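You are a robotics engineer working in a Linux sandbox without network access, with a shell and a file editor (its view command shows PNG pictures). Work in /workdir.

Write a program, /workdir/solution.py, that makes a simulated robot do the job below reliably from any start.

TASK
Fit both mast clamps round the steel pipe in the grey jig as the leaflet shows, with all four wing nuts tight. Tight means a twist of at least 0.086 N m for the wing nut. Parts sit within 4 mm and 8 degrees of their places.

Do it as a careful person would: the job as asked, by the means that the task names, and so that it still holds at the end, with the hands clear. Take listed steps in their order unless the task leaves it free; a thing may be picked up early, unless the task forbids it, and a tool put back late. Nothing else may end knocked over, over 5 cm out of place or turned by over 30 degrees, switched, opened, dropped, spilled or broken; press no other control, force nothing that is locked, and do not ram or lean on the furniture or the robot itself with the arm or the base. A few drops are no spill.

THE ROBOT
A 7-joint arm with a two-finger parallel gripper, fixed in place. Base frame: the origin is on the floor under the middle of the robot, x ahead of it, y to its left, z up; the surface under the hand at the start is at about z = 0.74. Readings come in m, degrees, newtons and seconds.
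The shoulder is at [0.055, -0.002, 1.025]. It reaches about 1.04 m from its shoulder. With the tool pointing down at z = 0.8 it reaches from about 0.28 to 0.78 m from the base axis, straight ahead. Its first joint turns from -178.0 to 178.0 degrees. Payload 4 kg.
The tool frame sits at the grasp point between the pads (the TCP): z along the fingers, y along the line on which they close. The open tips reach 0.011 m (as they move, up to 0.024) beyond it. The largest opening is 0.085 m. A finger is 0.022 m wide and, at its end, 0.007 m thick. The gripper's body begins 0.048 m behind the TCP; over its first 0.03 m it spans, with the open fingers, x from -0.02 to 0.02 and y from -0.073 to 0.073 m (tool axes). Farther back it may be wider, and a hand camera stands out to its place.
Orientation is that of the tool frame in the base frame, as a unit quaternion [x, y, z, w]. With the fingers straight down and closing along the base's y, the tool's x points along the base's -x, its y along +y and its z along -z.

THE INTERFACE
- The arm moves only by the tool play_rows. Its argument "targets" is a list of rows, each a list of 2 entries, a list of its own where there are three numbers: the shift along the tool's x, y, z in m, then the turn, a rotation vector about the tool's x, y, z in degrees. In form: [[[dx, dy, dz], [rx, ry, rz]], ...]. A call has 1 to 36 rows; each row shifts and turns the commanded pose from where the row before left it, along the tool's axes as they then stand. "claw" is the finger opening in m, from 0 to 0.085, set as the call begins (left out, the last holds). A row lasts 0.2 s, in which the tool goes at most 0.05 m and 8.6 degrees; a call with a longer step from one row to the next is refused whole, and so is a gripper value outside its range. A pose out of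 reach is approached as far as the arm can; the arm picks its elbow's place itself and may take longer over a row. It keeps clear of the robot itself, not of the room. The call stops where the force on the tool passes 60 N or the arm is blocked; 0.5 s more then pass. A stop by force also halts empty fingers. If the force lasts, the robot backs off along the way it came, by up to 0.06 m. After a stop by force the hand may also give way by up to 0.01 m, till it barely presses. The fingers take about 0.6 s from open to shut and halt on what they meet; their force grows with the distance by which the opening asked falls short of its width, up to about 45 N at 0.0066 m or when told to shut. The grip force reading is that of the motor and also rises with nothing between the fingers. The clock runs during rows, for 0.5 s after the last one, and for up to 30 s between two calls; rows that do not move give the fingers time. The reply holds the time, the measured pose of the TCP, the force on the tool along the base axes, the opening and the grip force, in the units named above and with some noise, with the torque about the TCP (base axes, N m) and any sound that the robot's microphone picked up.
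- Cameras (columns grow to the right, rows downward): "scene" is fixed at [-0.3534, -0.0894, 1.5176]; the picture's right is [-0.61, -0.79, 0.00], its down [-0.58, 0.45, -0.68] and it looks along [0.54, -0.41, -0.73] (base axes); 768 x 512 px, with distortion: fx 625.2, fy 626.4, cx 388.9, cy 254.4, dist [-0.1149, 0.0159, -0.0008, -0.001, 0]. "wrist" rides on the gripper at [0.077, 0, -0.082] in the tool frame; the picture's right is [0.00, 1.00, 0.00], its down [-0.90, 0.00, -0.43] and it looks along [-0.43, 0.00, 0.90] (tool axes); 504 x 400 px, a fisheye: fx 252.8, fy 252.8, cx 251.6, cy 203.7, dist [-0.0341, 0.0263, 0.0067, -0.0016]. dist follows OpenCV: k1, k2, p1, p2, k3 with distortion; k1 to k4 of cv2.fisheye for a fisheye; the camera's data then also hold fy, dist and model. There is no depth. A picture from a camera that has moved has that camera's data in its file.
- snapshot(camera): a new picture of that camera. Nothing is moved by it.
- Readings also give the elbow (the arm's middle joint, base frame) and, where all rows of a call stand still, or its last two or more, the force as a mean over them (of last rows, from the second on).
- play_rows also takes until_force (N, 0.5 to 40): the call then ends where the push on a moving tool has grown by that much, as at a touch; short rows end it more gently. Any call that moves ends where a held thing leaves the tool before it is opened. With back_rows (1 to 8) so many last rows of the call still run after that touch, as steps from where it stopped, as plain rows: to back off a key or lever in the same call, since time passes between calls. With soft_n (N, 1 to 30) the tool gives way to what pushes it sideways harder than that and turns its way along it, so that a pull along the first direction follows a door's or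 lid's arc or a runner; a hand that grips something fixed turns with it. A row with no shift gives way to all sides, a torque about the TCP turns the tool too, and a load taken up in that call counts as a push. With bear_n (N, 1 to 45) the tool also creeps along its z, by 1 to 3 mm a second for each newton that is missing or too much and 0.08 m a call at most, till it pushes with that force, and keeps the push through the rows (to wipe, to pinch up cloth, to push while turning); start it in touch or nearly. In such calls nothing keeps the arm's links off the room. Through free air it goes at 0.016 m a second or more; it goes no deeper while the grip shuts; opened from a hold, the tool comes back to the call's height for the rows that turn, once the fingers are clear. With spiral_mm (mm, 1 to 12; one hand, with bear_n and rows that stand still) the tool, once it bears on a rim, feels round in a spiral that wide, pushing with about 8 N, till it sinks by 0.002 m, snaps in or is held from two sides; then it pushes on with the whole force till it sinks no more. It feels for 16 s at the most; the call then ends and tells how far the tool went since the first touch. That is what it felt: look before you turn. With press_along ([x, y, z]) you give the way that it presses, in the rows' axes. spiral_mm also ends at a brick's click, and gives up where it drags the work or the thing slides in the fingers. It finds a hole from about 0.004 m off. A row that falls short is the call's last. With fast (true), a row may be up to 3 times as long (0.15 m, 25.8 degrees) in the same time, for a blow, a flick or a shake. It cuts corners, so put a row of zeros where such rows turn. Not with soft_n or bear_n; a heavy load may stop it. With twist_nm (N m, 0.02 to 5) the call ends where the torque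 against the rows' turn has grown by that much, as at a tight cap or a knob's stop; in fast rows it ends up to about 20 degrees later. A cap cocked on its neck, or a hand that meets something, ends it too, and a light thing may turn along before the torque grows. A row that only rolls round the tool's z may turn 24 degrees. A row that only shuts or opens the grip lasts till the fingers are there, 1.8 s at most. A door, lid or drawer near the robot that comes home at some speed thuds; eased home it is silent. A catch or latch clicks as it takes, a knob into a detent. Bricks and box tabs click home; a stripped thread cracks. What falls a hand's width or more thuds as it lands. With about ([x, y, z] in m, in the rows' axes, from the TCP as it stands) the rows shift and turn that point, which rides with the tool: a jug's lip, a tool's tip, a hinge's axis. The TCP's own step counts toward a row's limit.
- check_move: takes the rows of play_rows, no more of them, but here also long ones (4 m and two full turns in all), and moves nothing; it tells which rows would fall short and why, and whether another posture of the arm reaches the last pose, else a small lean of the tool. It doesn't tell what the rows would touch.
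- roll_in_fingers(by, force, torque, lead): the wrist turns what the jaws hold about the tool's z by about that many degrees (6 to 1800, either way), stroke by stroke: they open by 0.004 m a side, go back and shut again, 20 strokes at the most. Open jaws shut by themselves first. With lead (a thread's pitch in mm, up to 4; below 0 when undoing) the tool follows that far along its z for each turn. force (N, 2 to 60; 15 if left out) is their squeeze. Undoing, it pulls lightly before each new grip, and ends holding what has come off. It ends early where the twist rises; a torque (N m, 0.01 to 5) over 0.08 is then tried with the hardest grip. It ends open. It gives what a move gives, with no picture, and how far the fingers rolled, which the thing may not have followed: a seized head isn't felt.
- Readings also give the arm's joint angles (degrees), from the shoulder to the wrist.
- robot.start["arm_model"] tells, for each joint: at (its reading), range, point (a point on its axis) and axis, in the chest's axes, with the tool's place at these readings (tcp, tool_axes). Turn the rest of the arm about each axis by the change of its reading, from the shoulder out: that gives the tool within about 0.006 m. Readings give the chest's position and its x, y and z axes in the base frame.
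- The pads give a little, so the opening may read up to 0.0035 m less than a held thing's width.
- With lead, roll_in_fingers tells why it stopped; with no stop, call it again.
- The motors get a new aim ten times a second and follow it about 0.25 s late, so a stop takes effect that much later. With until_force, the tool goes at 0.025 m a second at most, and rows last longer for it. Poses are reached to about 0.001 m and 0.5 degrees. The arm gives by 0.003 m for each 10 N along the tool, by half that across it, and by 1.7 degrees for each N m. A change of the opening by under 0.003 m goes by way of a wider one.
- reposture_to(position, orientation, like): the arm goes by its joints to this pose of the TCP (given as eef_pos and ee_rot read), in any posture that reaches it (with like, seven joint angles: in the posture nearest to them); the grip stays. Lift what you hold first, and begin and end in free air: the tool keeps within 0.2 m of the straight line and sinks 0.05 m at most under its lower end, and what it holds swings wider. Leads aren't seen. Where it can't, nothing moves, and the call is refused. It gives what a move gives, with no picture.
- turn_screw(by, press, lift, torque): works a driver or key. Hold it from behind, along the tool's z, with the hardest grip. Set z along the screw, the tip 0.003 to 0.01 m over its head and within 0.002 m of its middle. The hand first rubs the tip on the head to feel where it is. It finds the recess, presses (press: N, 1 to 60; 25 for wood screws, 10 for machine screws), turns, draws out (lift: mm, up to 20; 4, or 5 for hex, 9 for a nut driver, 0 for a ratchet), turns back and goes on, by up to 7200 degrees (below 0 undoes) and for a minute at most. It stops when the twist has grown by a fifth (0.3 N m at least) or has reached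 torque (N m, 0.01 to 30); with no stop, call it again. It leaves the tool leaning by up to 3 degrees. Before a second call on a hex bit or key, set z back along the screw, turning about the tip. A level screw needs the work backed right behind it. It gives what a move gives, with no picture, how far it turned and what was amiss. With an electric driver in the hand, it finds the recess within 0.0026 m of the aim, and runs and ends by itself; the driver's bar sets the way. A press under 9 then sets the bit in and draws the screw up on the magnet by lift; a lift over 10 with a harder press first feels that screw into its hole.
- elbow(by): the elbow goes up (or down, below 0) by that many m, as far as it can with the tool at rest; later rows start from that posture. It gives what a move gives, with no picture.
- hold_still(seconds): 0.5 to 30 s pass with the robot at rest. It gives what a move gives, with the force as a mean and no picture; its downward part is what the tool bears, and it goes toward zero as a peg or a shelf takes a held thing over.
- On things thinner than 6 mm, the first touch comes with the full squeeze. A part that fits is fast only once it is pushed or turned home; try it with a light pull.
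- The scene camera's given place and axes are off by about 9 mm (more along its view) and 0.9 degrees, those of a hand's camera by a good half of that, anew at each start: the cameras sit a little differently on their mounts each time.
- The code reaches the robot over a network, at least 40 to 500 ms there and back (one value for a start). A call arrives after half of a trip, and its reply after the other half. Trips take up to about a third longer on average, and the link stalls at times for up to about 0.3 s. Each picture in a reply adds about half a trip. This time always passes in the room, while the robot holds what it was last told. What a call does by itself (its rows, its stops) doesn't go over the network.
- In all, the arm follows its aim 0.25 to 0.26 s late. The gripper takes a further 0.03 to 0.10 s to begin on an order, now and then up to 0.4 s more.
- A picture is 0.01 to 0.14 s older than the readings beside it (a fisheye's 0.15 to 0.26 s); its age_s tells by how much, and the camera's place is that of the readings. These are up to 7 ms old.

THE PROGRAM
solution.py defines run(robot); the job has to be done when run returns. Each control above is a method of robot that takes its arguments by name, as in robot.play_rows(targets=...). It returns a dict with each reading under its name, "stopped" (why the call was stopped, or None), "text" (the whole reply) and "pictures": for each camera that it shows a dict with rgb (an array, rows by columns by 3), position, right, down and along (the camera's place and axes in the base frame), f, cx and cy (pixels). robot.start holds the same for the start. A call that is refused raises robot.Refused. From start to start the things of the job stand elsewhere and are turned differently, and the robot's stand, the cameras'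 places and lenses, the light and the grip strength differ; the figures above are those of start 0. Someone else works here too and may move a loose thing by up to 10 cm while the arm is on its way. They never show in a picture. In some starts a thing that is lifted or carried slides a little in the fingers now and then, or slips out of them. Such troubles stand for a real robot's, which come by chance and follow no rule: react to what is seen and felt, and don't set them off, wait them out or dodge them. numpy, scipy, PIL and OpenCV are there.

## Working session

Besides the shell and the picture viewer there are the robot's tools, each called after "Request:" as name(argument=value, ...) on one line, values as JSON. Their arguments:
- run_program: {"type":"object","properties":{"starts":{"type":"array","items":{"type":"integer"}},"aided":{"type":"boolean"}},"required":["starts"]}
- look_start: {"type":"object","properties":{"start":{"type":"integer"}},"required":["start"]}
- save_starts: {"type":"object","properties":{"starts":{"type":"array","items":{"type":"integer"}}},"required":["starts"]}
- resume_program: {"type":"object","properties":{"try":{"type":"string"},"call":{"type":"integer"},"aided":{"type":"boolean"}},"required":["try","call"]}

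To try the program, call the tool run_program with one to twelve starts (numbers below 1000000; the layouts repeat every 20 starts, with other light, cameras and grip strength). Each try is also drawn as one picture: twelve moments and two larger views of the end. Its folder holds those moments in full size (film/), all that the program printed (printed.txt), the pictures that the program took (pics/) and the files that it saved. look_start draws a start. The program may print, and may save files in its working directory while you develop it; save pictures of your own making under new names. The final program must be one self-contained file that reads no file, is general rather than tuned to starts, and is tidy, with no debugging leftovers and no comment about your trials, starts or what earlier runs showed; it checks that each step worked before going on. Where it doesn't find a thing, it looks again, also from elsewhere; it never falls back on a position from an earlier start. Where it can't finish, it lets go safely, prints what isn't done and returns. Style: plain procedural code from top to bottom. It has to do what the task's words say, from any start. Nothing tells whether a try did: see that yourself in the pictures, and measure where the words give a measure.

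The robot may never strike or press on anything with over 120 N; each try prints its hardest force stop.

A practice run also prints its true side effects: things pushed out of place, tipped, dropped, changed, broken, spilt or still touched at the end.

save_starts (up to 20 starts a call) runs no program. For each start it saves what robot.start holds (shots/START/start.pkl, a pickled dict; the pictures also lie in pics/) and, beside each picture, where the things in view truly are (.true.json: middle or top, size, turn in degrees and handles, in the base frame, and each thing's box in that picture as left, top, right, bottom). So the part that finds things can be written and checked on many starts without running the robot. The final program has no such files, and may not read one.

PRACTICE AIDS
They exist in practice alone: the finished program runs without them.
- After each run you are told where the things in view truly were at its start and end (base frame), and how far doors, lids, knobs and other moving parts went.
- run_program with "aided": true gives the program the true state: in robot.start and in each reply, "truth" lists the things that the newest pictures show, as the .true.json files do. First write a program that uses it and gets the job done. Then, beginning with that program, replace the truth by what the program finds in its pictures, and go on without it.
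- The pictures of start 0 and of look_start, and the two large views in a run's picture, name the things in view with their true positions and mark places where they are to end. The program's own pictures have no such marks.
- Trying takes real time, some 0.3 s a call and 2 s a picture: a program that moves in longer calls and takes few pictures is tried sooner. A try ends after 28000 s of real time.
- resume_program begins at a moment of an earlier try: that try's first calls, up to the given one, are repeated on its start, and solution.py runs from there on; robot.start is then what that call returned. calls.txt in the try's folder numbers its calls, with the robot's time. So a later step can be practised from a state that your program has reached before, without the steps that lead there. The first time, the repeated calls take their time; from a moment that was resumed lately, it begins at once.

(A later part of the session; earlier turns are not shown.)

```bash
cd /workdir; cat src/c_vision.py src/d_find.py
```

```text
# ---------------------------------------------------------------- pictures

def make_view(picture, reply):
    """A wrist picture with its colour measures and the pose of the tool that took it."""
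    view = SimpleNamespace(lens=picture, opening=reply["opening"], tcp=np.array(reply["eef_pos"]),
                           tool=Rotation.from_quat(reply["ee_rot"]).as_matrix())
    u, _, v = np.linalg.svd(np.column_stack([picture["right"], picture["down"], picture["along"]]))
    view.axes = u @ v
    red, green, blue = np.log(picture["rgb"].astype(np.float32) + 10).transpose(2, 0, 1)
    view.colour = np.dstack([(red + green + blue) / 3, red - green, green - blue])
    return with_slopes(view)


def with_slopes(view):
    view.slopes = {}
    for blur in (1.0, 2.0):
        smooth = cv2.GaussianBlur(view.colour * CHANNEL_WEIGHT, (0, 0), blur) * blur / 8
        dx, dy = cv2.Sobel(smooth, -1, 1, 0), cv2.Sobel(smooth, -1, 0, 1)
        view.slopes[blur] = np.dstack([(dx * dx).sum(2), (dx * dy).sum(2), (dy * dy).sum(2)])
    return view


CHANNEL_WEIGHT = np.array([0.7, 1.0, 1.4], np.float32)


def mask_hand(view):
    """Marks the pixels that show the room: inside the lens's circle and not covered by the hand."""
    height, width = view.colour.shape[:2]
    hidden = np.zeros((height, width), np.uint8)
    grid = np.array(list(product(np.linspace(0, 1, 4), repeat=3)))
    for low, high in hand_boxes(view.opening)[:11]:
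        corners = project(view, view.tcp + (low + grid * (high - low)) @ view.tool.T)
        cv2.fillConvexPoly(hidden, cv2.convexHull(np.round(corners).astype(np.int32)), 1)
    margin = 3 if S.calibrated else 31
    view.free = 1 - cv2.dilate(hidden, np.ones((margin, margin), np.uint8))
    rows, columns = np.mgrid[:height, :width]
    view.free[np.hypot(columns - view.lens["cx"], rows - view.lens["cy"]) > 1.12 * view.lens["f"]] = 0
    view.free[:2], view.free[-2:], view.free[:, :2], view.free[:, -2:] = 0, 0, 0, 0
    return view


def covered(view, items):
    """The pixels that these things cover."""
    mask = np.zeros(view.free.shape, np.uint8)
    for item in items:
        points = body(item)
        size = {"leaflet": 0.009, "jig": 0.006}.get(item.kind, 0.004)
        sizes = np.ceil(size * view.lens["f"] / np.linalg.norm(points - eye(view), axis=1))
        for pixel, size in zip(np.round(project(view, points)).astype(int).tolist(), sizes.astype(int).tolist()):
            cv2.circle(mask, pixel, size, 1, -1)
    return mask


def without(view, items):
    """The view with these things masked."""
    return SimpleNamespace(**{**vars(view), "free": view.free * (1 - covered(view, items))})


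def look():
    """Takes a wrist picture with the arm at rest."""
    must(rest(1))
    shot = S.robot.snapshot(camera="wrist")
    keep(shot)
    view = mask_hand(make_view(shot["pictures"]["wrist"], S.reply))
    return without(view, [carried(S.held)]) if S.held else view


def eye(view):
    return view.tcp + view.axes @ S.mount[:3]


def project(view, points):
    x, y, z = np.moveaxis((points - eye(view)) @ (view.axes @ Rotation.from_rotvec(S.mount[3:]).as_matrix()), -1, 0)
    off_axis = np.hypot(x, y) + 1e-12
    angle = np.minimum(np.arctan2(off_axis, z), 1.4)
    scale = angle * np.polyval([*view.lens["dist"][::-1], 1], angle ** 2) / off_axis
    return np.stack([view.lens["cx"] + view.lens["f"] * scale * x, view.lens["cy"] + view.lens["fy"] * scale * y], -1)


def pick_pixels(image, pixels, mode=cv2.INTER_LINEAR):
    grid = pixels.astype(np.float32).reshape(-1, pixels.shape[-2], 2)
    return cv2.remap(image, grid, None, mode).reshape(pixels.shape[:-1] + image.shape[2:])


def outline(view, item, edges):
    """The edge points of a thing that show in a view (in its own axes), their pixels and normals there."""
    to_eye = (eye(view) - item.p) @ item.R - edges[:, :3]
    sideways, rod = np.cross(edges[:, 3:6], to_eye), edges[:, 12:]
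    sine = np.clip(rod / (np.linalg.norm(sideways, axis=1, keepdims=True) + 1e-9), -1, 1)
    sideways, to_eye = unit(sideways), unit(to_eye)
    points = edges[:, :3] + rod * (np.sqrt(1 - sine ** 2) * sideways + sine * np.cross(sideways, edges[:, 3:6]))
    shows = np.maximum((edges[:, 6:9] * to_eye).sum(1), (edges[:, 9:12] * to_eye).sum(1)) >= 0
    shows &= np.abs((edges[:, 3:6] * to_eye).sum(1)) < 0.93
    points, tangents = points[shows], edges[shows, 3:6]
    pixels = project(view, item.p + points @ item.R.T)
    along = unit(project(view, item.p + (points + 1e-4 * tangents) @ item.R.T) - pixels)
    return points, pixels, along[:, ::-1] * [1, -1]


def edge_match(view, pixels, normals, blur):
    """For each pixel: how well an edge with this normal is there (0 to 1), and whether it can be seen."""
    xx, xy, yy = np.moveaxis(pick_pixels(view.slopes[blur], pixels), -1, 0)
    nx, ny = normals.T
    across = np.maximum(xx * nx * nx + 2 * xy * nx * ny + yy * ny * ny, 0)
    seen = pick_pixels(view.free, pixels, cv2.INTER_NEAREST)
    return seen * np.tanh(np.sqrt(across) / 0.07) * (across / (xx + yy + 1e-9)) ** 2, seen


def agreement(views, item, shifts=np.zeros((1, 3)), blur=1.0, edges=None):
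    """How well a thing's edges show in the views (0 to 1), for each of several shifts of it."""
    total, count = np.zeros(len(shifts)), np.zeros(len(shifts))
    for view in views:
        points, _, normals = outline(view, item, EDGES[item.kind] if edges is None else edges)
        match, seen = edge_match(view, project(view, item.p + points @ item.R.T + shifts[:, None]), normals, blur)
        total += match.sum(1)
        count += np.maximum(seen.sum(1), 0.5 * len(points) / len(views))
    return total / count


def edge_offsets(view, pixels, normals, reach):
    """How far along each normal the nearest strong edge lies, in pixels, and how much to trust it."""
    steps = np.arange(-reach - 2, reach + 2.1, 0.5)
    profile = pick_pixels(view.colour, pixels[:, None] + steps[:, None] * normals[:, None], cv2.INTER_CUBIC)
    slope = np.linalg.norm(ndimage.gaussian_filter1d(profile * CHANNEL_WEIGHT, 1.2, axis=1, order=1), axis=2) * 2
    peak = (slope >= np.roll(slope, 1, 1)) & (slope >= np.roll(slope, -1, 1)) & (np.abs(steps) <= reach)
    merit = peak * np.tanh(slope / 0.12) * np.exp(-(steps / reach) ** 2)
    row, best = np.arange(len(pixels)), np.clip(merit.argmax(1), 1, len(steps) - 2)
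    before, at, after = slope[row, best - 1], slope[row, best], slope[row, best + 1]
    offset = steps[best] + 0.25 * np.clip((after - before) / (2 * at - before - after + 1e-9), -1, 1)
    found = pixels + offset[:, None] * normals
    return offset, (merit[row, best] > 0) * edge_match(view, found, normals, 1.0)[0]


def fit_edges(views, item, freedom, reaches=(4, 3, 2, 1.5, 1.5), edges=None, mount=None):
    """Moves a thing so that its edges lie on those in the views. Each row of freedom is a way it may
    move, as large as is likely: a shift in m and a turn in degrees. With mount, the camera may move too."""
    edges = EDGES[item.kind] if edges is None else edges
    p, R, mount0, ways = item.p, item.R, S.mount, len(freedom)

    def apply(x):
        change = x[:ways] @ freedom
        item.p, item.R = p + change[:3], spin(change[3:]) @ R
        if mount is not None:
            S.mount = mount0 + x[ways:] * mount

    x = np.zeros(ways + (0 if mount is None else 6))
    for reach in reaches:
        pairs = []
        for view in views:
            points, pixels, normals = outline(view, item, edges)
            offset, trust = edge_offsets(view, pixels, normals, reach)
            pairs.append((view, points, normals, pixels + offset[:, None] * normals, trust))
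        trust = np.concatenate([pair[4] for pair in pairs])

        def misses(x):
            apply(x)
            return np.concatenate([((project(view, item.p + points @ item.R.T) - found) * normals).sum(1)
                                   for view, points, normals, found, _ in pairs])

        miss = misses(x)
        slope = np.column_stack([(misses(x + 0.01 * way) - miss) / 0.01 for way in np.eye(len(x))])
        step = np.zeros(len(x))
        for _ in range(5):
            weight = trust / (1 + ((miss + slope @ step) / (0.35 * reach)) ** 2)
            step = -np.linalg.solve(slope.T * weight @ slope + np.eye(len(x)), slope.T * weight @ miss + x)
        x = x + step
        apply(x)
    item.score = agreement(views, item, edges=edges)[0]
    return item


def loose(across=0.01, up=0.0, yaw=5.0, tilt=0.0):
    """The freedom of a thing that lies somewhere."""
    sizes = np.array([across, across, up, tilt, tilt, yaw])
    return np.diag(sizes)[sizes > 0]


# ---------------------------------------------------------------- finding things

# For each kind: its colour, the map's cell size, the turn after which it looks the same, the least score to believe.
LOOKS = {"jig": ("grey", 0.005, 180, 0.4), "leaflet": ("grey", 0.008, 360, 0.3),
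         "tray": ("red", 0.005, 180, 0.3), "pipe tray": ("red", 0.005, 180, 0.3),
         "pipe": ("grey", 0.004, 180, 0.3), "bolt": ("brass", 0.002, 360, 0.35),
         "saddle": ("brass", 0.003, 180, 0.35), "nut": ("brass", 0.002, 180, 0.2)}
# The ways a part can rest, the usual one first, and how many of them a fall may end in.
RESTS = {"bolt": [spin(90 * Y), spin(90 * Y) @ spin(180 * UP)],
         "saddle": [spin(turn) for turn in (0 * X, 180 * X, 90 * X, -90 * X, 90 * Y, -90 * Y)],
         "nut": [spin(turn * X) for turn in (0, 90, -90, 123, -123)]}
FALLS = {"saddle": 4, "nut": 5}


def learn_wood(views):
    colours = np.vstack([view.colour[view.free > 0] for view in views])
    S.wood = np.median(colours[(colours[:, 2] > 0.15) & (colours[:, 1] > 0) & (colours[:, 1] < 0.45)], axis=0)


def stuff(view, name):
    """How much each pixel looks like brass, red, grey, cloth or bare wood (0 to 1)."""
    _, red, yellow = np.moveaxis(cv2.GaussianBlur(view.colour, (0, 0), 0.8) - S.wood, -1, 0)
    cloth = (red < -0.5) | (yellow < -0.6)
    measure = {"brass": (yellow + 0.33 * np.maximum(red, 0) - 0.05) / 0.15 - 9 * cloth, "red": (red - 0.2) / 0.15,
               "grey": -(red + yellow + 0.2) / 0.15 - 99 * cloth, "cloth": 1.0 * cloth,
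               "wood": (0.2 - np.hypot(red, yellow)) / 0.05}[name]
    image = np.clip(measure, 0, 1).astype(np.float32)
    if name == "red":
        for patch in cv2.findContours((image > 0.5).astype(np.uint8), cv2.RETR_EXTERNAL, cv2.CHAIN_APPROX_SIMPLE)[0]:
            cv2.fillConvexPoly(image, cv2.convexHull(patch), 1)
    return image


def table_grid(centre, half, cell, z):
    steps = np.arange(-half, half + cell / 2, cell)
    x, y = np.meshgrid(centre[0] + steps, centre[1] + steps)
    return np.dstack([x, y, np.full_like(x, z)])


def mosaic(views, images, grid):
    """The images merged into one map from above; also where anything of it was seen."""
    total, weights = 0, 1e-9
    for view, image in zip(views, images):
        pixels, ray = project(view, grid), eye(view) - grid
        weight = pick_pixels(view.free, pixels, cv2.INTER_NEAREST) * (ray[..., 2] / (ray ** 2).sum(-1)) ** 4
        total, weights = total + weight * pick_pixels(image, pixels), weights + weight
    return (total / weights).astype(np.float32), weights > 1e-3


def leaflet_pattern(yaw, cell):
    """A pattern that answers to the leaflet's foot: pale behind it, but not before it or beside it."""
    x, y, _ = np.moveaxis((table_grid((0, 0), 0.3, cell, 0) @ spin(yaw * UP)) - LEAFLET_FOOT, -1, 0)
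    x, behind = abs(x), (y > 0) & (y < 0.05)
    parts = ((x < 0.21) & behind, 1), ((x < 0.21) & (y < 0) & (y > -0.03), -1), ((x > 0.22) & (x < 0.27) & behind, -1)
    return sum(sign * part / part.sum() for part, sign in parts).astype(np.float32)


def footprint(points, cell):
    """A pattern that answers to a patch of this shape with nothing like it round about."""
    ring = 3
    half = int(np.abs(points[:, :2]).max() / cell) + ring + 2
    inside = np.zeros((2 * half + 1, 2 * half + 1), np.uint8)
    inside[tuple(np.round(points[:, 1::-1] / cell).astype(int).T + half)] = 1
    inside = cv2.morphologyEx(inside, cv2.MORPH_CLOSE, np.ones((3, 3), np.uint8))
    around = cv2.dilate(inside, np.ones((2 * ring + 1, 2 * ring + 1), np.uint8)) - inside
    return (inside / inside.sum() - around / around.sum()).astype(np.float32)


def ground(points):
    """The height of what the trays and the jig's plate offer to stand on under these points."""
    height = np.full(len(points), S.table)
    for item in S.things:
        x, y, _ = np.abs((points - item.p) @ item.R).T
        if item.kind in TRAY_HALF:
            height[(x < TRAY_HALF[item.kind][0]) & (y < TRAY_HALF[item.kind][1])] = S.table + TRAY_FLOOR
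        if item.kind == "jig":
            height[(x < 0.11) & (y < 0.055)] = S.table + PLATE_TOP
    return height


def guesses(views, images, kind, lie, centre, half, count):
    """The likeliest poses of a thing that lies this way, judged by its colour alone."""
    _, cell, period, _ = LOOKS[kind]
    points = SOLID[kind] @ lie.T
    height = max(0, -points[:, 2].min())
    seen_at = {"bolt": 0.016, "pipe": 0.026, "saddle": 0.018, "nut": 0.011}.get(kind, 0.008)
    grid = table_grid(centre, half, cell, S.table + seen_at)
    plan, _ = mosaic(views, images, grid)
    yaws = np.arange(0, period, 6 if cell > 0.003 else 12)
    if kind == "leaflet":
        yaws = S.middle - 90 + np.arange(-48, 49, 4)
    patterns = [leaflet_pattern(yaw, cell) if kind == "leaflet" else footprint(points @ spin(yaw * UP).T, cell) for yaw in yaws]
    scores = np.array([cv2.filter2D(plan, -1, pattern, borderType=cv2.BORDER_CONSTANT) for pattern in patterns])
    best = scores.max(0) * (np.linalg.norm((grid - S.shoulder)[..., :2], axis=2) < 1.05)
    peaks = np.argwhere((best == ndimage.maximum_filter(best, 11)) & (best > 0.12))
    found = []
    for row, column in sorted(peaks, key=lambda at: -best[tuple(at)])[:count]:
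        p = grid[row, column].copy()
        p[2] = ground(p[None])[0] + height if kind in COUNTS else S.table
        found.append(thing(kind, p, spin(yaws[scores[:, row, column].argmax()] * UP) @ lie))
    return found


def sharpen(views, item):
    """From a rough pose of a thing to the one where its edges match best."""
    across, yaws, heights, freedom = {
        "leaflet": (np.arange(-0.04, 0.041, 0.005)[:, None] * X, (-3, 0, 3), [0], loose(0.02, 0, 4)),
        "nut": (None, range(-90, 90, 15), (0, 0.003), loose(0.004, 0.002, 10, 2 if item.R[2, 2] > 0.7 else 8)),
        "saddle": (None, (-6, 0, 6), (0, 0.005), loose(0.005, 0.005, 8, 8)),
        "bolt": (None, (-6, 0, 6), (0, 0.005, 0.01), loose(0.005, 0.004, 8, 2)),
        "pipe": (None, (0,), (0, 0.003), loose(0.008, 0.003, 6, 1))}.get(item.kind, (None, (0,), [0], loose(0.01, 0, 5)))
    steps = np.arange(-0.006, 0.0061, 0.002)
    if across is None:
        shifts = np.array(list(product(steps, steps, heights)))
    else:
        shifts = np.vstack([(across + 3 * step * Y) @ item.R.T for step in steps])
    trials = []
    for yaw in yaws:
        trial = thing(item.kind, item.p, spin(yaw * UP) @ item.R)
        scores = agreement(views, trial, shifts, 2.0)
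        trial.p, trial.score = trial.p + shifts[scores.argmax()], scores.max()
        trials.append(trial)
    reaches = (3, 2, 1.5, 1.5) if item.kind in ("nut", "bolt") else (8, 6, 4, 3, 2, 1.5)
    trials = [fit_edges(views, trial, freedom, reaches) for trial in sorted(trials, key=lambda t: -t.score)[:2]]
    best = max(trials, key=lambda t: t.score)
    if item.kind == "pipe":
        shifts = np.arange(-0.04, 0.0401, 0.001)[:, None] * best.R[:, 0]
        best.p = best.p + shifts[agreement(views, best, shifts, edges=pipe_ends()).argmax()]
        fit_edges(views, best, loose(0.002, 0.002, 2, 1), (2, 1.5, 1.5))
    return best


def fill(views, images, item):
    """How much of a thing's body shows its colour in the views."""
    pixels = [project(view, body(item)) for view in views]
    seen = np.array([pick_pixels(view.free, at, cv2.INTER_NEAREST) for view, at in zip(views, pixels)])
    return (seen * np.array([pick_pixels(image, at) for image, at in zip(images, pixels)])).sum() / (seen.sum() + 20)


def best_views(views, p, count=3):
    """The views that show a place from nearest by."""
    def merit(view):
        around = p + 0.015 * np.array([X, -X, Y, -Y])
        return pick_pixels(view.free, project(view, around), cv2.INTER_NEAREST).mean() / np.linalg.norm(eye(view) - p)
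    ranked = sorted(views, key=merit, reverse=True)[:count]
    return [view for view in ranked if merit(view) >= 0.6 * merit(ranked[0])]


def find(views, kind, count=1, centre=None, half=None, besides=(), fallen=False, hints=()):
    """Up to count things of a kind that the views show round a place, other than those besides."""
    colour, _, _, least = LOOKS[kind]
    if centre is None:
        centre, half = S.shoulder + 0.5 * heading(S.middle), 0.75
    for view in views:
        view.image = stuff(view, colour) * (1 - covered(view, besides))
    rough = [(hint, 1.0) for hint in hints]
    for index, lie in enumerate(RESTS.get(kind, [np.eye(3)])[:FALLS.get(kind, 1) if fallen else 1]):
        rough += [(guess, 0.88 if index else 1.0)
                  for guess in guesses(views, [view.image for view in views], kind, lie, centre, half, 2 * count + 2)]
    trials = []
    for guess, likelihood in rough:
        near = best_views(views, guess.p, 4 if kind == "leaflet" else 3)
        item = sharpen(near, guess)
        item.merit = likelihood * item.score * np.sqrt(fill(near, [view.image for view in near], item))
        trials.append(item)
    found = []
    for item in sorted(trials, key=lambda t: -t.merit):
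        apart = {"nut": 0.012, "bolt": 0.03, "saddle": 0.025}.get(kind, 0.1)
        if item.merit > least and all(np.linalg.norm(middle(item) - middle(other)) > apart for other in found):
            found.append(item)
    keep_trials(trials)
    return found[:count]


def middle(item):
    return body(item).mean(0)


def laid_flat(item):
    """The pose of a part, made exact if it all but rests flat on the table or in a tray."""
    if item.kind in RESTS:
        tilt = min((turn_onto(item.R @ lie[2], UP) for lie in RESTS[item.kind]), key=np.linalg.norm)
        centre = middle(item)
        flat = thing(item.kind, centre + spin(tilt) @ (item.p - centre), spin(tilt) @ item.R)
        floor = ground(body(flat))
        gap = body(flat)[:, 2].min() - floor.max()
        if np.linalg.norm(tilt) < (25 if item.kind == "nut" else 4) and np.ptp(floor) == 0 and gap < 0.003:
            return thing(item.kind, flat.p - gap * UP, flat.R)
    return item


def find_trays(views, bolts):
    """Both trays; the one that the U-bolts lie in has its y pointing from their tips to their bends."""
    trays = find(views, "tray", 2)
    for index, tray in enumerate(trays):
        inside = [bolt for bolt in bolts if np.linalg.norm(middle(bolt) - tray.p) < 0.12]
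        trials = [thing("pipe tray" if inside else "tray", tray.p, spin(yaw * UP) @ tray.R) for yaw in (0, 90, 180, 270)]
        if inside:
            trials = [max(trials, key=lambda t: -t.R[:, 1] @ inside[0].R[:, 2])]
        near = [in_red(view) for view in best_views(views, tray.p, 6)]
        trials = [fit_edges(near, trial, loose(0.005, 0, 2), (8, 6, 4, 3, 2, 1.5)) for trial in trials[:2]]
        trays[index] = max(trials, key=lambda t: t.score)
    return trays


def map_table(views):
    """Notes where the table is bare, with the distance to its edge or to cloth, and the space that cloth may fill."""
    centre = S.shoulder + 0.5 * heading(S.middle)
    grid = table_grid(centre, 0.75, 0.01, S.table)
    wood, seen = mosaic(views, [np.maximum.reduce([stuff(view, name) for name in ("wood", "red", "brass")]) for view in views], grid)
    clear = ndimage.distance_transform_edt(seen & (wood > 0.5)) * 0.01
    S.bare = np.dstack([grid, clear])[clear > 0.04]
    images = [cv2.morphologyEx(stuff(view, "cloth"), cv2.MORPH_CLOSE, np.ones((15, 15), np.uint8)) for view in views]
    layers = []
    filled = np.ones(grid.shape[:2], bool)
    for z in np.arange(0.005, 0.13, 0.01):
        pixels = [project(view, grid + z * UP) for view in views]
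        shown = np.array([pick_pixels(view.free, at, cv2.INTER_NEAREST) for view, at in zip(views, pixels)]) > 0
        cloth = np.array([pick_pixels(image, at) for image, at in zip(images, pixels)]) > 0.5
        filled = ndimage.binary_dilation(filled) & (cloth | ~shown).all(0) & shown.any(0)
        layers.append(grid[filled] + z * UP)
    S.cloth = np.insert(np.vstack(layers), 3, 0, axis=1)


def in_red(view):
    """The view with nothing in it but the outlines of what is red."""
    plain = SimpleNamespace(**vars(view))
    plain.colour = np.repeat(np.clip(view.colour[..., 1:2] - S.wood[1], 0.1, 0.45), 3, axis=2)
    return with_slopes(plain)
```

```bash
cd /workdir; cat src/e_plan.py src/f_look.py
```

```text
# ---------------------------------------------------------------- room for the hand

CORNERS = np.array(list(product((0, 1), repeat=3)))
BOX_MARGIN = np.array([0.0012] * 2 + [0.002] * 6 + [0.004] * 2 + [0.005] * 3 + [0.015])


def others(item):
    return [other for other in S.things if other is not item]


def surroundings(without=None):
    """Points on everything in the way, with a fourth column: the berth that each is given."""
    bodies = [np.insert(body(item), 3, 0.007 if item.kind == "leaflet" else 0, axis=1) for item in others(without)]
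    return np.vstack(bodies + [np.zeros((0, 4))])


def gaps(boxes, p, R, points, within):
    """For each box that rides with the tool, the distances to the points within reach of it, less their berth."""
    local = (R.T @ (points[:, :3] - p).T).astype(np.float32)
    low, high = boxes[:, 0, :, None] - within, boxes[:, 1, :, None] + within
    near = np.flatnonzero(((local > low.min(0)) & (local < high.max(0))).all(0))
    box, point = np.nonzero(((local[:, near] > low) & (local[:, near] < high)).all(1))
    at = local[:, near[point]].T
    outside = np.maximum(np.maximum(boxes[box, 0] - at, at - boxes[box, 1]), 0)
    return box, np.linalg.norm(outside, axis=1) - points[near[point], 3]


def room(p, R, opening, points, load=None, enough=0.03):
    """How much more room than it needs the hand has at a pose, with a load given by its box."""
    boxes, margin = hand_boxes(opening), BOX_MARGIN
    if load is not None:
        boxes, margin = np.concatenate([boxes, [load]]), np.append(margin, 0.003)
    corners = p + (boxes[:, :1] + CORNERS * (boxes[:, 1:] - boxes[:, :1])) @ R.T
    above = (corners[..., 2] - ground(corners.reshape(-1, 3)).reshape(-1, 8)).min(1) - margin + 0.0007
    if above.min() < 0:
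        return above.min()
    box, gap = gaps(boxes, p, R, points, enough + 0.012)
    return min((gap - margin[box]).min(initial=enough), above[2:].min(), above[:2].min() + 0.004)


def in_cloth(p, R, opening):
    """How many points of cloth the hand is in."""
    return len(gaps(hand_boxes(opening), p, R, S.cloth, 0.004)[0])


def load_box():
    if S.held is None:
        return None
    points = S.held.in_hand.p + SOLID[S.held.kind] @ S.held.in_hand.R.T
    return np.array([points.min(0), points.max(0)])


def routes(p, R):
    """Ways to a pose, the lowest and straightest first, each as a way up, a way across and a way down."""
    for height, inward in product((0.09, 0.12, 0.15, 0.19, 0.24, 0.3), (False, True)):
        ends = [(drawn_in(np.r_[at[:2], max(at[2], S.table + height)], axes), axes) for at, axes in ((S.p, S.R), (p, R))]
        stops = ends
        if inward:
            between = S.shoulder + 0.5 * heading(azimuth(S.p) + wrap(azimuth(p) - azimuth(S.p)) / 2)
            between[2] = max(end[0][2] for end in ends)
            twist = np.clip((twist_at(S.p, S.R) + twist_at(p, R)) / 2, -150, 150)
            stops = [ends[0], (between, with_twist(between, pointing_down(0), twist)), ends[1]]
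        rise = line(S.p, S.R, *ends[0]) if np.linalg.norm(ends[0][0] - S.p) > 1e-6 else []
        descent = line(*ends[1], p, R) if np.linalg.norm(ends[1][0] - p) > 1e-6 else []
        yield rise, [pose for a, b in zip(stops, stops[1:]) for pose in arc(*a, *b)], descent


def clearance(poses, opening):
    points, load = np.vstack([surroundings(S.held), S.cloth]), load_box()
    return min(room(*pose, opening, points, load) for pose in poses)


def go_over(p, R, claw):
    """Goes to a pose, up and over whatever is in the way."""
    opening = max(S.reply["opening"], claw or 0)
    wanted = min(0.02, clearance([(S.p, S.R), (p, R)], opening)) - 0.001
    best = (-np.inf, None)
    for rise, across, descent in routes(p, R):
        merit = clearance(across + descent[:-1], opening)
        merit -= 0.003 * sum(not (reachable(*pose) and posture(*pose)[5] > 12) for pose in across[2:-2])
        if merit > best[0] + 0.001:
            best = (merit, rise + across + descent)
        if merit >= max(wanted, 0.012) or merit >= wanted and min(at[2] for at, _ in across) > S.table + 0.14:
            break
    log("travel", len(best[1]), round(best[0], 4), round(wanted, 4), "top", round(max(q[2] for q, _ in best[1]), 3))
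    must(follow(best[1] + [(p, R)], **({} if claw is None else {"claw": claw})))


def perch(joints):
    """An upright posture with a well bent wrist and one halfway to these joints, with room all along that way."""
    p, _ = forward(joints)
    twist = np.clip(wrap(joints[6] + joints[4] * np.cos(np.radians(joints[5]))), -120, 120)
    options = []
    for height, reach in product((0.15, 0.22), (0.52, 0.44)):
        at = np.r_[(S.shoulder + reach * heading(azimuth(p)))[:2], S.table + height]
        upright = posture(at, with_twist(at, pointing_down(0), twist))
        for share in (0.5, 0.75, 1.0):
            via = np.r_[upright[:4] + (1 - share) * (joints - upright)[:4], upright[4:] + share * (joints - upright)[4:]]
            way = [forward(between) for between in np.vstack([np.linspace(upright, via, 8), np.linspace(via, joints, 8)])]
            options.append((min(0.022, clearance(way, S.reply["opening"])) - 0.02 * height - 0.004 * share, upright, via))
    log("perch", np.round([o[0] for o in options], 3))
    return max(options, key=lambda option: option[0])[1:]


def travel(p, R, claw=None):
    """Goes to a pose. Where the wrist has to pass through straight, it does so by the joints, in free air."""
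    raise_elbow()
    if not well_bent(joints_now()):
        if S.p[2] < S.table + 0.09:
            move(drawn_in(S.p + 0.04 * UP, S.R), step=0.02)
        for joints in perch(joints_now())[::-1]:
            reposture(joints)
    if well_bent(posture(p, R)):
        return go_over(p, R, claw)
    above = posture(drawn_in(np.r_[p[:2], max(p[2], S.table + 0.085)], R), R)
    upright, via = perch(above)
    go_over(*forward(upright), claw)
    reposture(via)
    reposture(above)
    must(follow(line(S.p, S.R, p, R) + [(p, R)]))


# ---------------------------------------------------------------- grips

def grip(yaw, pitch, at, depth, width, spare, cost, final=False, lie=np.eye(3)):
    """A way to hold a part, as the tool's pose in the part's axes. With the part lying as lie turns it, the
    tool's x heads to yaw, the hand leans back by pitch, and the fingers reach depth below the point at."""
    R = pointing_down(yaw) @ spin(pitch * Y)
    side = np.sign(pitch)
    ahead = side * min(0.011, depth / np.tan(np.radians(2 * abs(pitch)) + 1e-6))
    p = at - ahead * heading(yaw) - depth * UP - R @ [-0.011 * side, 0, finger_tip(width)]
    return SimpleNamespace(p=lie.T @ p, R=lie.T @ R, width=width, opening=min(0.085, width + spare),
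                           shut=max(0, width - 0.01), cost=cost + abs(pitch) / 30, final=final)


def all_grips():
    grips = {kind: [] for kind in ("bolt", "pipe", "saddle", "nut")}
    for lie in RESTS["bolt"]:
        for pitch, cost in ((50, 0), (55, 0.3), (60, 0.6), (45, 0.5)):
            for inset, depth, extra in ((0.002, 0.0112, -1.5), (0.003, 0.008, 0), (0.008, 0.003, 4)):
                grips["bolt"].append(grip(180, pitch, -inset * X, depth, 0.065, 0.015, cost + extra, True, lie))
        for yaw, pitch, depth in product((0, 180), (0, 10, -10, 20, -20, 35), (0.006, 0.003)):
            grips["bolt"].append(grip(yaw, pitch, -0.0385 * X, depth, 0.065, 0.015, 2 * (depth < 0.005), False, lie))
    for yaw, pitch, rolled in product((0, 180), (0, 12, -12, 25, -25, 38), range(-45, 46, 15)):
        grips["pipe"].append(grip(yaw, pitch, 0 * X, 0.0135, 0.048, 0.024, abs(rolled) / 60, True, spin(rolled * X)))
    for yaw, pitch in product((0, 180), (0, 12, -12, 24, -24, 36, -36, 48)):
        if abs(pitch) < 30:
            grips["saddle"].append(grip(yaw, pitch, 0 * X, 0.007 if pitch == 0 else 0.0085, 0.028, 0.017, 0, True))
        for along in (0, 0.018, -0.018):
            grips["saddle"].append(grip(yaw, pitch, along * X, 0.012, 0.028, 0.014, 1 + 30 * abs(along)))
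        grips["saddle"].append(grip(yaw + 90, pitch, 0 * X, 0.012, 0.082, 0.003, 4))
        for askew in (0, 12, -12, 24, -24):
            for spare in (0.016, 0.007):
                grips["nut"].append(grip(yaw + askew, pitch, 0.007 * UP, 0.005, 0.0155, spare,
                                         abs(askew) / 20 + (spare < 0.01), pitch == 0))
        for end, depth in product((1, -1), (0.007, 0.004, 0.002)):
            grips["nut"].append(grip(yaw, pitch, np.array([end * (0.0195 if pitch == 0 else 0.016), 0, 0.0165]),
                                     depth, 0.003, 0.009, 3 - 200 * depth))
        grips["nut"].append(grip(yaw + 90, pitch, 0.015 * UP, 0.007, 0.038, 0.012, 3.5))
    for yaw, pitch, lie in product((0, 180), (0, 20, -20, 36, -36, 45, -45, 54, -54), RESTS["saddle"][1:4]):
        low, high = (extreme(SOLID["saddle"] @ lie.T, axis=0) for extreme in (np.min, np.max))
        at = np.array([np.copysign(0.025, pitch * heading(yaw)[0]), (low[1] + high[1]) / 2, high[2]])
        grips["saddle"].append(grip(yaw, pitch, at, 0.014, high[1] - low[1], 0.016, 1, False, lie))
        grips["saddle"].append(grip(yaw + 90, pitch, at * [0, 1, 1], 0.014, 0.082, 0.003, 4, False, lie))
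    for yaw, pitch, lie in product((0, 180), (0, 10, -10, 20, -20, 32, -32), RESTS["nut"][1:]):
        floor = (SOLID["nut"] @ lie.T)[:, 2].min() + 0.0008
        for across, along, width, cost in ((90, 0.014, 0.038, 2), (0, 0.0085, 0.018, 3)):
            at = lie @ (along * UP)
            grips["nut"].append(grip(yaw + across, pitch, at, at[2] - floor, width, 0.012, cost + abs(pitch) / 20, False, lie))
    return grips


GRIPS = all_grips()


def tool_pose(item, hold):
    return item.p + item.R @ hold.p, item.R @ hold.R


def effort(item, hold, points):
    """What it costs to have the hand round a part this way; infinite where it cannot be done."""
    p, R = tool_pose(item, hold)
    if R[2, 2] > -0.45 or not reachable(p, R):
        return np.inf
    spare = 0.004
    for back, opening in ((0, hold.opening), (0, hold.width), (0.025, hold.opening)):
        spare = room(p - back * R[:, 2], R, opening, points, enough=spare)
        if spare <= 0:
            return np.inf
    *_, elbow, _, bend, twist = posture(p, R)
    return (400 * (0.004 - spare) + min(8, 0.3 * in_cloth(p, R, hold.opening)) + (1 + R[2, 2])
            + max(0, 30 - elbow) / 20 + max(0, abs(twist) - 100) / 80 + max(0, bend - 100, 20 - abs(bend)) / 20)


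def free_spots(item, count=2):
    """Places on the bare table, within easy reach, with nothing near."""
    spots = S.bare
    points = np.vstack([surroundings(item), S.cloth])
    clear = np.minimum(KDTree(points[:, :2]).query(spots[:, :2])[0], spots[:, 3])
    reach = np.linalg.norm((spots[:, :3] - S.shoulder)[:, :2], axis=1)
    merit = np.minimum(clear, 0.09) - 0.2 * abs(reach - 0.55) - 0.03 * np.linalg.norm(spots[:, :3] - item.p, axis=1)
    merit[clear < 0.05] = -1
    found = []
    while len(found) < count and merit.max() > -1:
        found.append(spots[merit.argmax(), :3])
        merit[np.linalg.norm(spots[:, :3] - found[-1], axis=1) < 0.08] = -1
    return found


def resting(kind, spot, lie):
    """The poses in which a part lies this way round a spot on the table."""
    poses = []
    for yaw in range(0, 360, 45):
        pose = thing(kind, spot - (SOLID[kind] @ lie.T)[:, 2].min() * UP, spin((azimuth(spot) + yaw) * UP) @ lie)
        pose.p[:2] += (spot - middle(pose))[:2]
        poses.append(pose)
    return poses


def stages(item):
    """Poses in which a part may be put down to be taken anew."""
    poses = []
    rails = [tray for tray in S.things if tray.kind == "pipe tray" and item.kind == "bolt"]
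    for tray, side, yaw, flip in product(rails, (1, -1), (90, 78, 102), (0, 180)):
        R = tray.R @ spin(yaw * UP) @ spin(90 * Y) @ spin(flip * UP)
        pose = thing("bolt", tray.p + tray.R @ [side * 0.05, 0.0475, RAIL_TOP + ROD] + 0.0385 * R[:, 2], R)
        if all(KDTree(body(other)).query(body(pose))[0].min() > 0.004 for other in others(item) if other is not tray):
            poses.append(pose)
    lies = RESTS.get(item.kind, [np.eye(3)])
    if item.kind == "nut":  # let go leaning this little, a nut drops onto its foot
        lies = lies[:3] + [spin(30 * X), spin(-30 * X)]
    for spot, lie in product(free_spots(item), lies[:1] if item.R[2, 2] > 0.7 else lies):
        poses += resting(item.kind, spot, lie)
    return poses


def makeshift(item):
    """A grip that just pinches a part as it lies, and a place with more room to take it to; or None."""
    flat, points = laid_flat(item), surroundings(item)
    shape = SOLID[item.kind] @ flat.R.T
    centre = shape.mean(0)
    depth = min(0.008, middle(flat)[2] - ground(middle(flat)[None])[0] - 0.0008)
    options = []
    for yaw, pitch in product(range(0, 360, 15), (0, 15, -15, 30, -30, 45, -45)):
        across = (shape - centre) @ heading(yaw - 90)
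        if np.ptp(across) < 0.08:
            at = centre + (across.max() + across.min()) / 2 * heading(yaw - 90)
            hold = grip(yaw, pitch, at, depth, np.ptp(across), 0.008, 60 * np.ptp(across), lie=flat.R)
            hold.shut = 0
            failed = sum(np.linalg.norm(hold.R - snag.R) < 0.6 for snag in item.snags)
            options.append((hold.cost + 3 * failed + effort(flat, hold, points), hold))
    cost, hold = min(options, key=lambda option: option[0])
    poses = [pose for spot in free_spots(item, 1) for pose in resting(item.kind, spot, flat.R)]
    log("makeshift", round(cost, 1))
    if cost == np.inf or not poses:
        return None
    return hold, min(poses, key=lambda pose: effort(pose, hold, points)), False


def best_chain(item, goals):
    """The first grip of the cheapest chain of grips that ends at a goal, and where it takes the part; or None."""
    grips, points = GRIPS[item.kind], surroundings(item)

    def efforts(poses):
        return np.array([[effort(pose, hold, points) for hold in grips] for pose in poses]).reshape(-1, len(grips))

    own = np.array([hold.cost + 3 * sum(hold is snag for snag in item.snags) for hold in grips])
    here = own + efforts([laid_flat(item)])[0]
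    there = np.where([hold.final for hold in grips], efforts(goals) if goals else [[0]], np.inf)
    poses, onward = list(goals) or [None], there
    if (here + there).min() > 4 and here.min() < np.inf:
        poses += stages(item)
        staged = efforts(poses[len(there):])
        for _ in range(3):
            finish = (own + staged + onward.min(0)).min(1, keepdims=True)
            onward = np.vstack([there, 3 + staged + finish])
    pose, best = np.unravel_index((here + onward).argmin(), onward.shape)
    log("cost", round((here + onward).min(), 1))
    if here[best] + onward[pose, best] == np.inf:
        return None
    return grips[best], poses[pose], pose < len(there)


def choose(item, goals):
    """The next grip on a part, where to take it with that, and whether that is one of the goals."""
    choice = makeshift(item) if len(item.snags) % 3 == 2 else None
    choice = choice or best_chain(item, goals) or makeshift(item)
    if choice is None:
        raise Setback(f"there is no way to grip the {item.kind}")
    return choice


def fitted(*place):
    """The part that sits in a place of the assembly, or None."""
    return next((item for item in S.things if item.place == place), None)


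def goals_for(kind, station):
    """All the poses in which a part sits right in the jig; the station, 1 or -1, names the clamp."""
    jig = S.jig
    if kind == "pipe":
        return [thing(kind, jig.p + PIPE_AXIS * UP, jig.R @ spin(yaw * UP) @ spin(rolled * X))
                for yaw, rolled in product((0, 180), range(-45, 46, 15))]
    height, yaws = {"bolt": (BOLT_TIPS, (0, 180)), "saddle": (SADDLE_TOP, (90, -90))}[kind]
    p = jig.p + jig.R @ [station * POST_X, 0, height]
    if kind == "saddle":
        p[:2] = fitted("bolt", station).p[:2]
    return [thing(kind, p, jig.R @ spin(yaw * UP)) for yaw in yaws]


# ---------------------------------------------------------------- looking round

CAMERA = np.array([0.077, 0.0, -0.082])
COUNTS = {"pipe": 1, "saddle": 2, "bolt": 2, "nut": 4}


def of_kind(kind):
    return [item for item in S.things if item.kind == kind]


def lookalikes(kind, without=None):
    """The known things that could be mistaken for one of this kind."""
    return [item for item in others(without) if item.kind == "leaflet" or LOOKS[item.kind][0] == LOOKS[kind][0]]


def overview(offsets, reach=0.47):
    """Pictures from high up, at these headings from the middle of the work place."""
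    views = []
    for offset in sorted(offsets, reverse=wrap(azimuth(S.p) - S.middle) > 0):
        a = S.middle + offset
        p = S.shoulder + reach * heading(a)
        p[2] = S.table + 0.28
        travel(p, pointing_down(a, 35 if reach > 0.45 else 15, a + 180), claw=0.085)
        views.append(look())
    return views


def viewpoint(target, distance, twist, lean, toward):
    """The pose from which the camera has a place in full view, or None if the hand cannot be there."""
    a = azimuth(target)
    R = pointing_down(a + twist, lean, a + toward)
    p = target - R @ (CAMERA + distance * unit(np.array([-0.15, 0, 1])))
    p[2] = max(p[2], S.table + 0.075)
    near = drawn_in(p, R)
    if np.linalg.norm(near - p) < 0.06 and reachable(near, R) and well_bent(posture(near, R)):
        if clearance([(near, R)], 0.085) > 0.012:
            return near, R
    return None


def look_at(target, distance=0.17, avoid=None):
    """A picture of a place from as steeply above as can be. With avoid, from elsewhere than that view."""
    options = []
    for twist, lean, further in product(range(-120, 121, 30), (0, 10, 20, 30, 40), (0, 0.04, 0.09)):
        options.append((abs(twist - twist_at(S.p, S.R)) / 100 + lean / 15 + 40 * further, distance + further, twist, lean, 180))
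        options += [(cost + 0.3, *same, toward) for cost, *same, _ in options[-1:] for toward in (110, -110, 0) if lean]
    for _, *option in sorted(options):
        pose = viewpoint(target, *option)
        if pose is None:
            continue
        sight = unit(target - pose[0] - pose[1] @ CAMERA)
        if avoid is None or sight @ unit(target - eye(avoid)) < np.cos(np.radians(19)):
            travel(*pose, claw=None if S.held else 0.085)
            return look()
    raise Setback("no place to look from")


def look_twice(target, distance=0.17):
    first = look_at(target, distance)
    return [first, look_at(target, distance, first)]


def calibrate():
    """Finds the jig exactly, and with it how the camera really sits on the hand."""
    views = []
    for twist, lean, toward, distance in ((-150, 0, 0, 0.2), (-60, 25, -60, 0.21), (-60, 25, 180, 0.18), (30, 0, 0, 0.16),
                                          (30, 30, 90, 0.22), (120, 25, 120, 0.18), (150, 0, 0, 0.24), (150, 25, -90, 0.22)):
        for share, further in product((1, 0.6, 0.3), (0, 0.05)):
            pose = viewpoint(S.jig.p + PLATE_TOP * UP, distance + further, twist * share, lean, toward)
            if pose is not None:
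                travel(*pose)
                views.append(look())
                break
    fit_edges(views, S.jig, loose(0.01, 0.01, 3), (16, 10, 6, 4, 3, 2, 1.5, 1.5), mount=np.array([0.005] * 3 + [0.01] * 3))
    log("calibrated", len(views), S.mount, S.jig.p, S.jig.score)
    if len(views) < 4 or S.jig.score < 0.6:
        raise Setback("the jig does not show clearly")
    S.calibrated, S.table = True, S.jig.p[2]
    return views


def survey():
    """Finds the jig, the parts and what stands round them."""
    S.things, S.cloth, views = [], np.zeros((0, 4)), []
    for offsets in ((-40, -13, 13, 40), (-66, -27, 0, 27, 66)):
        views += overview(offsets)
        learn_wood(views)
        leaflet = find(views, "leaflet")
        jig = find(views, "jig", besides=leaflet)
        if leaflet and jig:
            break
    if not jig:
        raise Setback("the jig was not found")
    S.jig, S.things = jig[0], leaflet + jig
    map_table(views)
    views = [mask_hand(view) for view in views + calibrate()]
    map_table(views)
    leaflet = find(views, "leaflet") or leaflet
    S.things = leaflet + jig + find(views, "tray", 2)
    for kind, count in COUNTS.items():
        S.things += find(views, kind, count, besides=lookalikes(kind))
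    S.things = [item for item in S.things if item.kind != "tray"] + find_trays(views, of_kind("bolt"))
    log("survey", [(t.kind, t.p.round(3).tolist(), round(t.score, 2)) for t in S.things])


def search(kind):
    """Looks over the whole table for the parts of a kind that are not accounted for."""
    for offsets, reach in (((-40, -13, 13, 40), 0.47), ((-60, -30, 0, 30, 60), 0.4), ((-50, -25, 0, 25, 50), 0.56)):
        missing = COUNTS[kind] - len(of_kind(kind))
        if missing:
            found = find(overview(offsets, reach), kind, missing, besides=lookalikes(kind), fallen=True)
            log("search", kind, [(t.p.round(3), round(t.merit, 2)) for t in found])
            S.things += found


def locate(item):
    """Finds a loose part anew from close by. Returns the views that show it."""
    for _ in range(3):
        centre = middle(item)
        views = look_twice(centre, 0.2 if item.kind == "pipe" else 0.16)
        for half in (0.06, 0.17):
            found = find(views, item.kind, 1, centre, half, lookalikes(item.kind, item), True, [item])
            if found and (half > 0.1 or found[0].merit > 0.45):
                break
        else:
            break
        item.p, item.R, item.score = found[0].p, found[0].R, found[0].score
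        scores = [agreement([view], item)[0] for view in views]
        log("located", item.kind, item.p, item.R[2].round(2), round(found[0].merit, 2), np.round(scores, 2), versus(item))
        if np.linalg.norm(middle(item) - centre) < 0.03 and min(scores) > 0.4:
            return views
    S.things = others(item)
    raise Setback(f"the {item.kind} is not where it was")


def jig_shows(views, jig):
    """Whether both the long and the short edges of the jig's plate are there, as far as they can be seen."""
    scores = []
    for edges in (EDGES["jig"][np.abs(EDGES["jig"][:, axis]) > 0.5] for axis in (3, 4)):
        match, seen = np.hstack([edge_match(view, *outline(view, jig, edges)[1:], 1.0) for view in views])
        scores.append((match.sum() + 3) / (seen.sum() + 6))
    return min(scores) > 0.33


def follow_jig(views, gain=0.0):
    """Brings the pose of the jig, and of all that is in it, up to date, if its edges then match better by gain.
    Tells whether it is still about where it was."""
    inside = [item for item in S.things if item.place]
    views = [without(view, inside) for view in views]
    jig = fit_edges(views, copy_of(S.jig), loose(0.003, 0, 1.5), (6, 4, 3, 2, 1.5))
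    if not jig_shows(views, jig):
        log("jig lost")
        views, gain = look_twice(S.jig.p, 0.24), 0.0
        jig = next(iter(find(views, "jig", 1, S.jig.p, 0.25, of_kind("leaflet"), hints=[S.jig])), None)
        if jig is None:
            raise Setback("the jig does not show clearly")
        if jig.R[:, 0] @ S.jig.R[:, 0] < 0:
            jig.R = jig.R @ spin(180 * UP)
    turn, origin = jig.R @ S.jig.R.T, S.jig.p
    log("jig", ((jig.p - origin) * 1e3).round(1), turn_between(S.jig.R, jig.R)[2].round(2), round(jig.score, 2), round(agreement(views, S.jig)[0], 2))
    if agreement(views, jig)[0] > agreement(views, S.jig)[0] + gain:
        for item in inside + [S.jig]:
            item.p, item.R = jig.p + turn @ (item.p - origin), turn @ item.R
    return np.linalg.norm(S.jig.p - origin) < 0.01


def inspect(item, distance):
    """Two views of a part in the jig, by which the jig is also found anew."""
    for _ in range(3):
        views = look_twice(item.p, distance)
        if follow_jig(views):
            return views
    raise Setback("the jig does not stay in its place")


def leg_edges(length, tips=(LEG_Y * Y, -LEG_Y * Y)):
    """The ends of a U-bolt's legs."""
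    return np.vstack([np.vstack([rod_sides(tip, tip - length * UP, ROD, 0.0015), circle(tip, 0.0036, 20)]) for tip in tips])


def measure_legs(views, bolt, length):
    """Finds a U-bolt that stands in the jig by as much of its legs as shows."""
    edges = leg_edges(length)
    across, along = S.jig.R[:, 1], S.jig.R[:, 0]
    shifts = np.array([a * across + b * along for a in np.arange(-0.003, 0.0031, 0.0005) for b in (-0.0005, 0, 0.0005)])
    bolt.p = bolt.p + shifts[agreement(views, bolt, shifts, edges=edges).argmax()]
    none = np.zeros(3)
    freedom = np.array([np.r_[0.0015 * across, none], np.r_[0.0005 * along, none], np.r_[0.0005 * UP, none],
                        np.r_[none, 1.5 * along], np.r_[none, 0.4 * UP]])
    fit_edges(views, bolt, freedom, (2, 1.5, 1.5), edges)
    log("legs", ((bolt.p - S.jig.p) @ S.jig.R * 1e3).round(1), (bolt.R[:, 2] @ S.jig.R).round(3), round(bolt.score, 2), versus(bolt))
```

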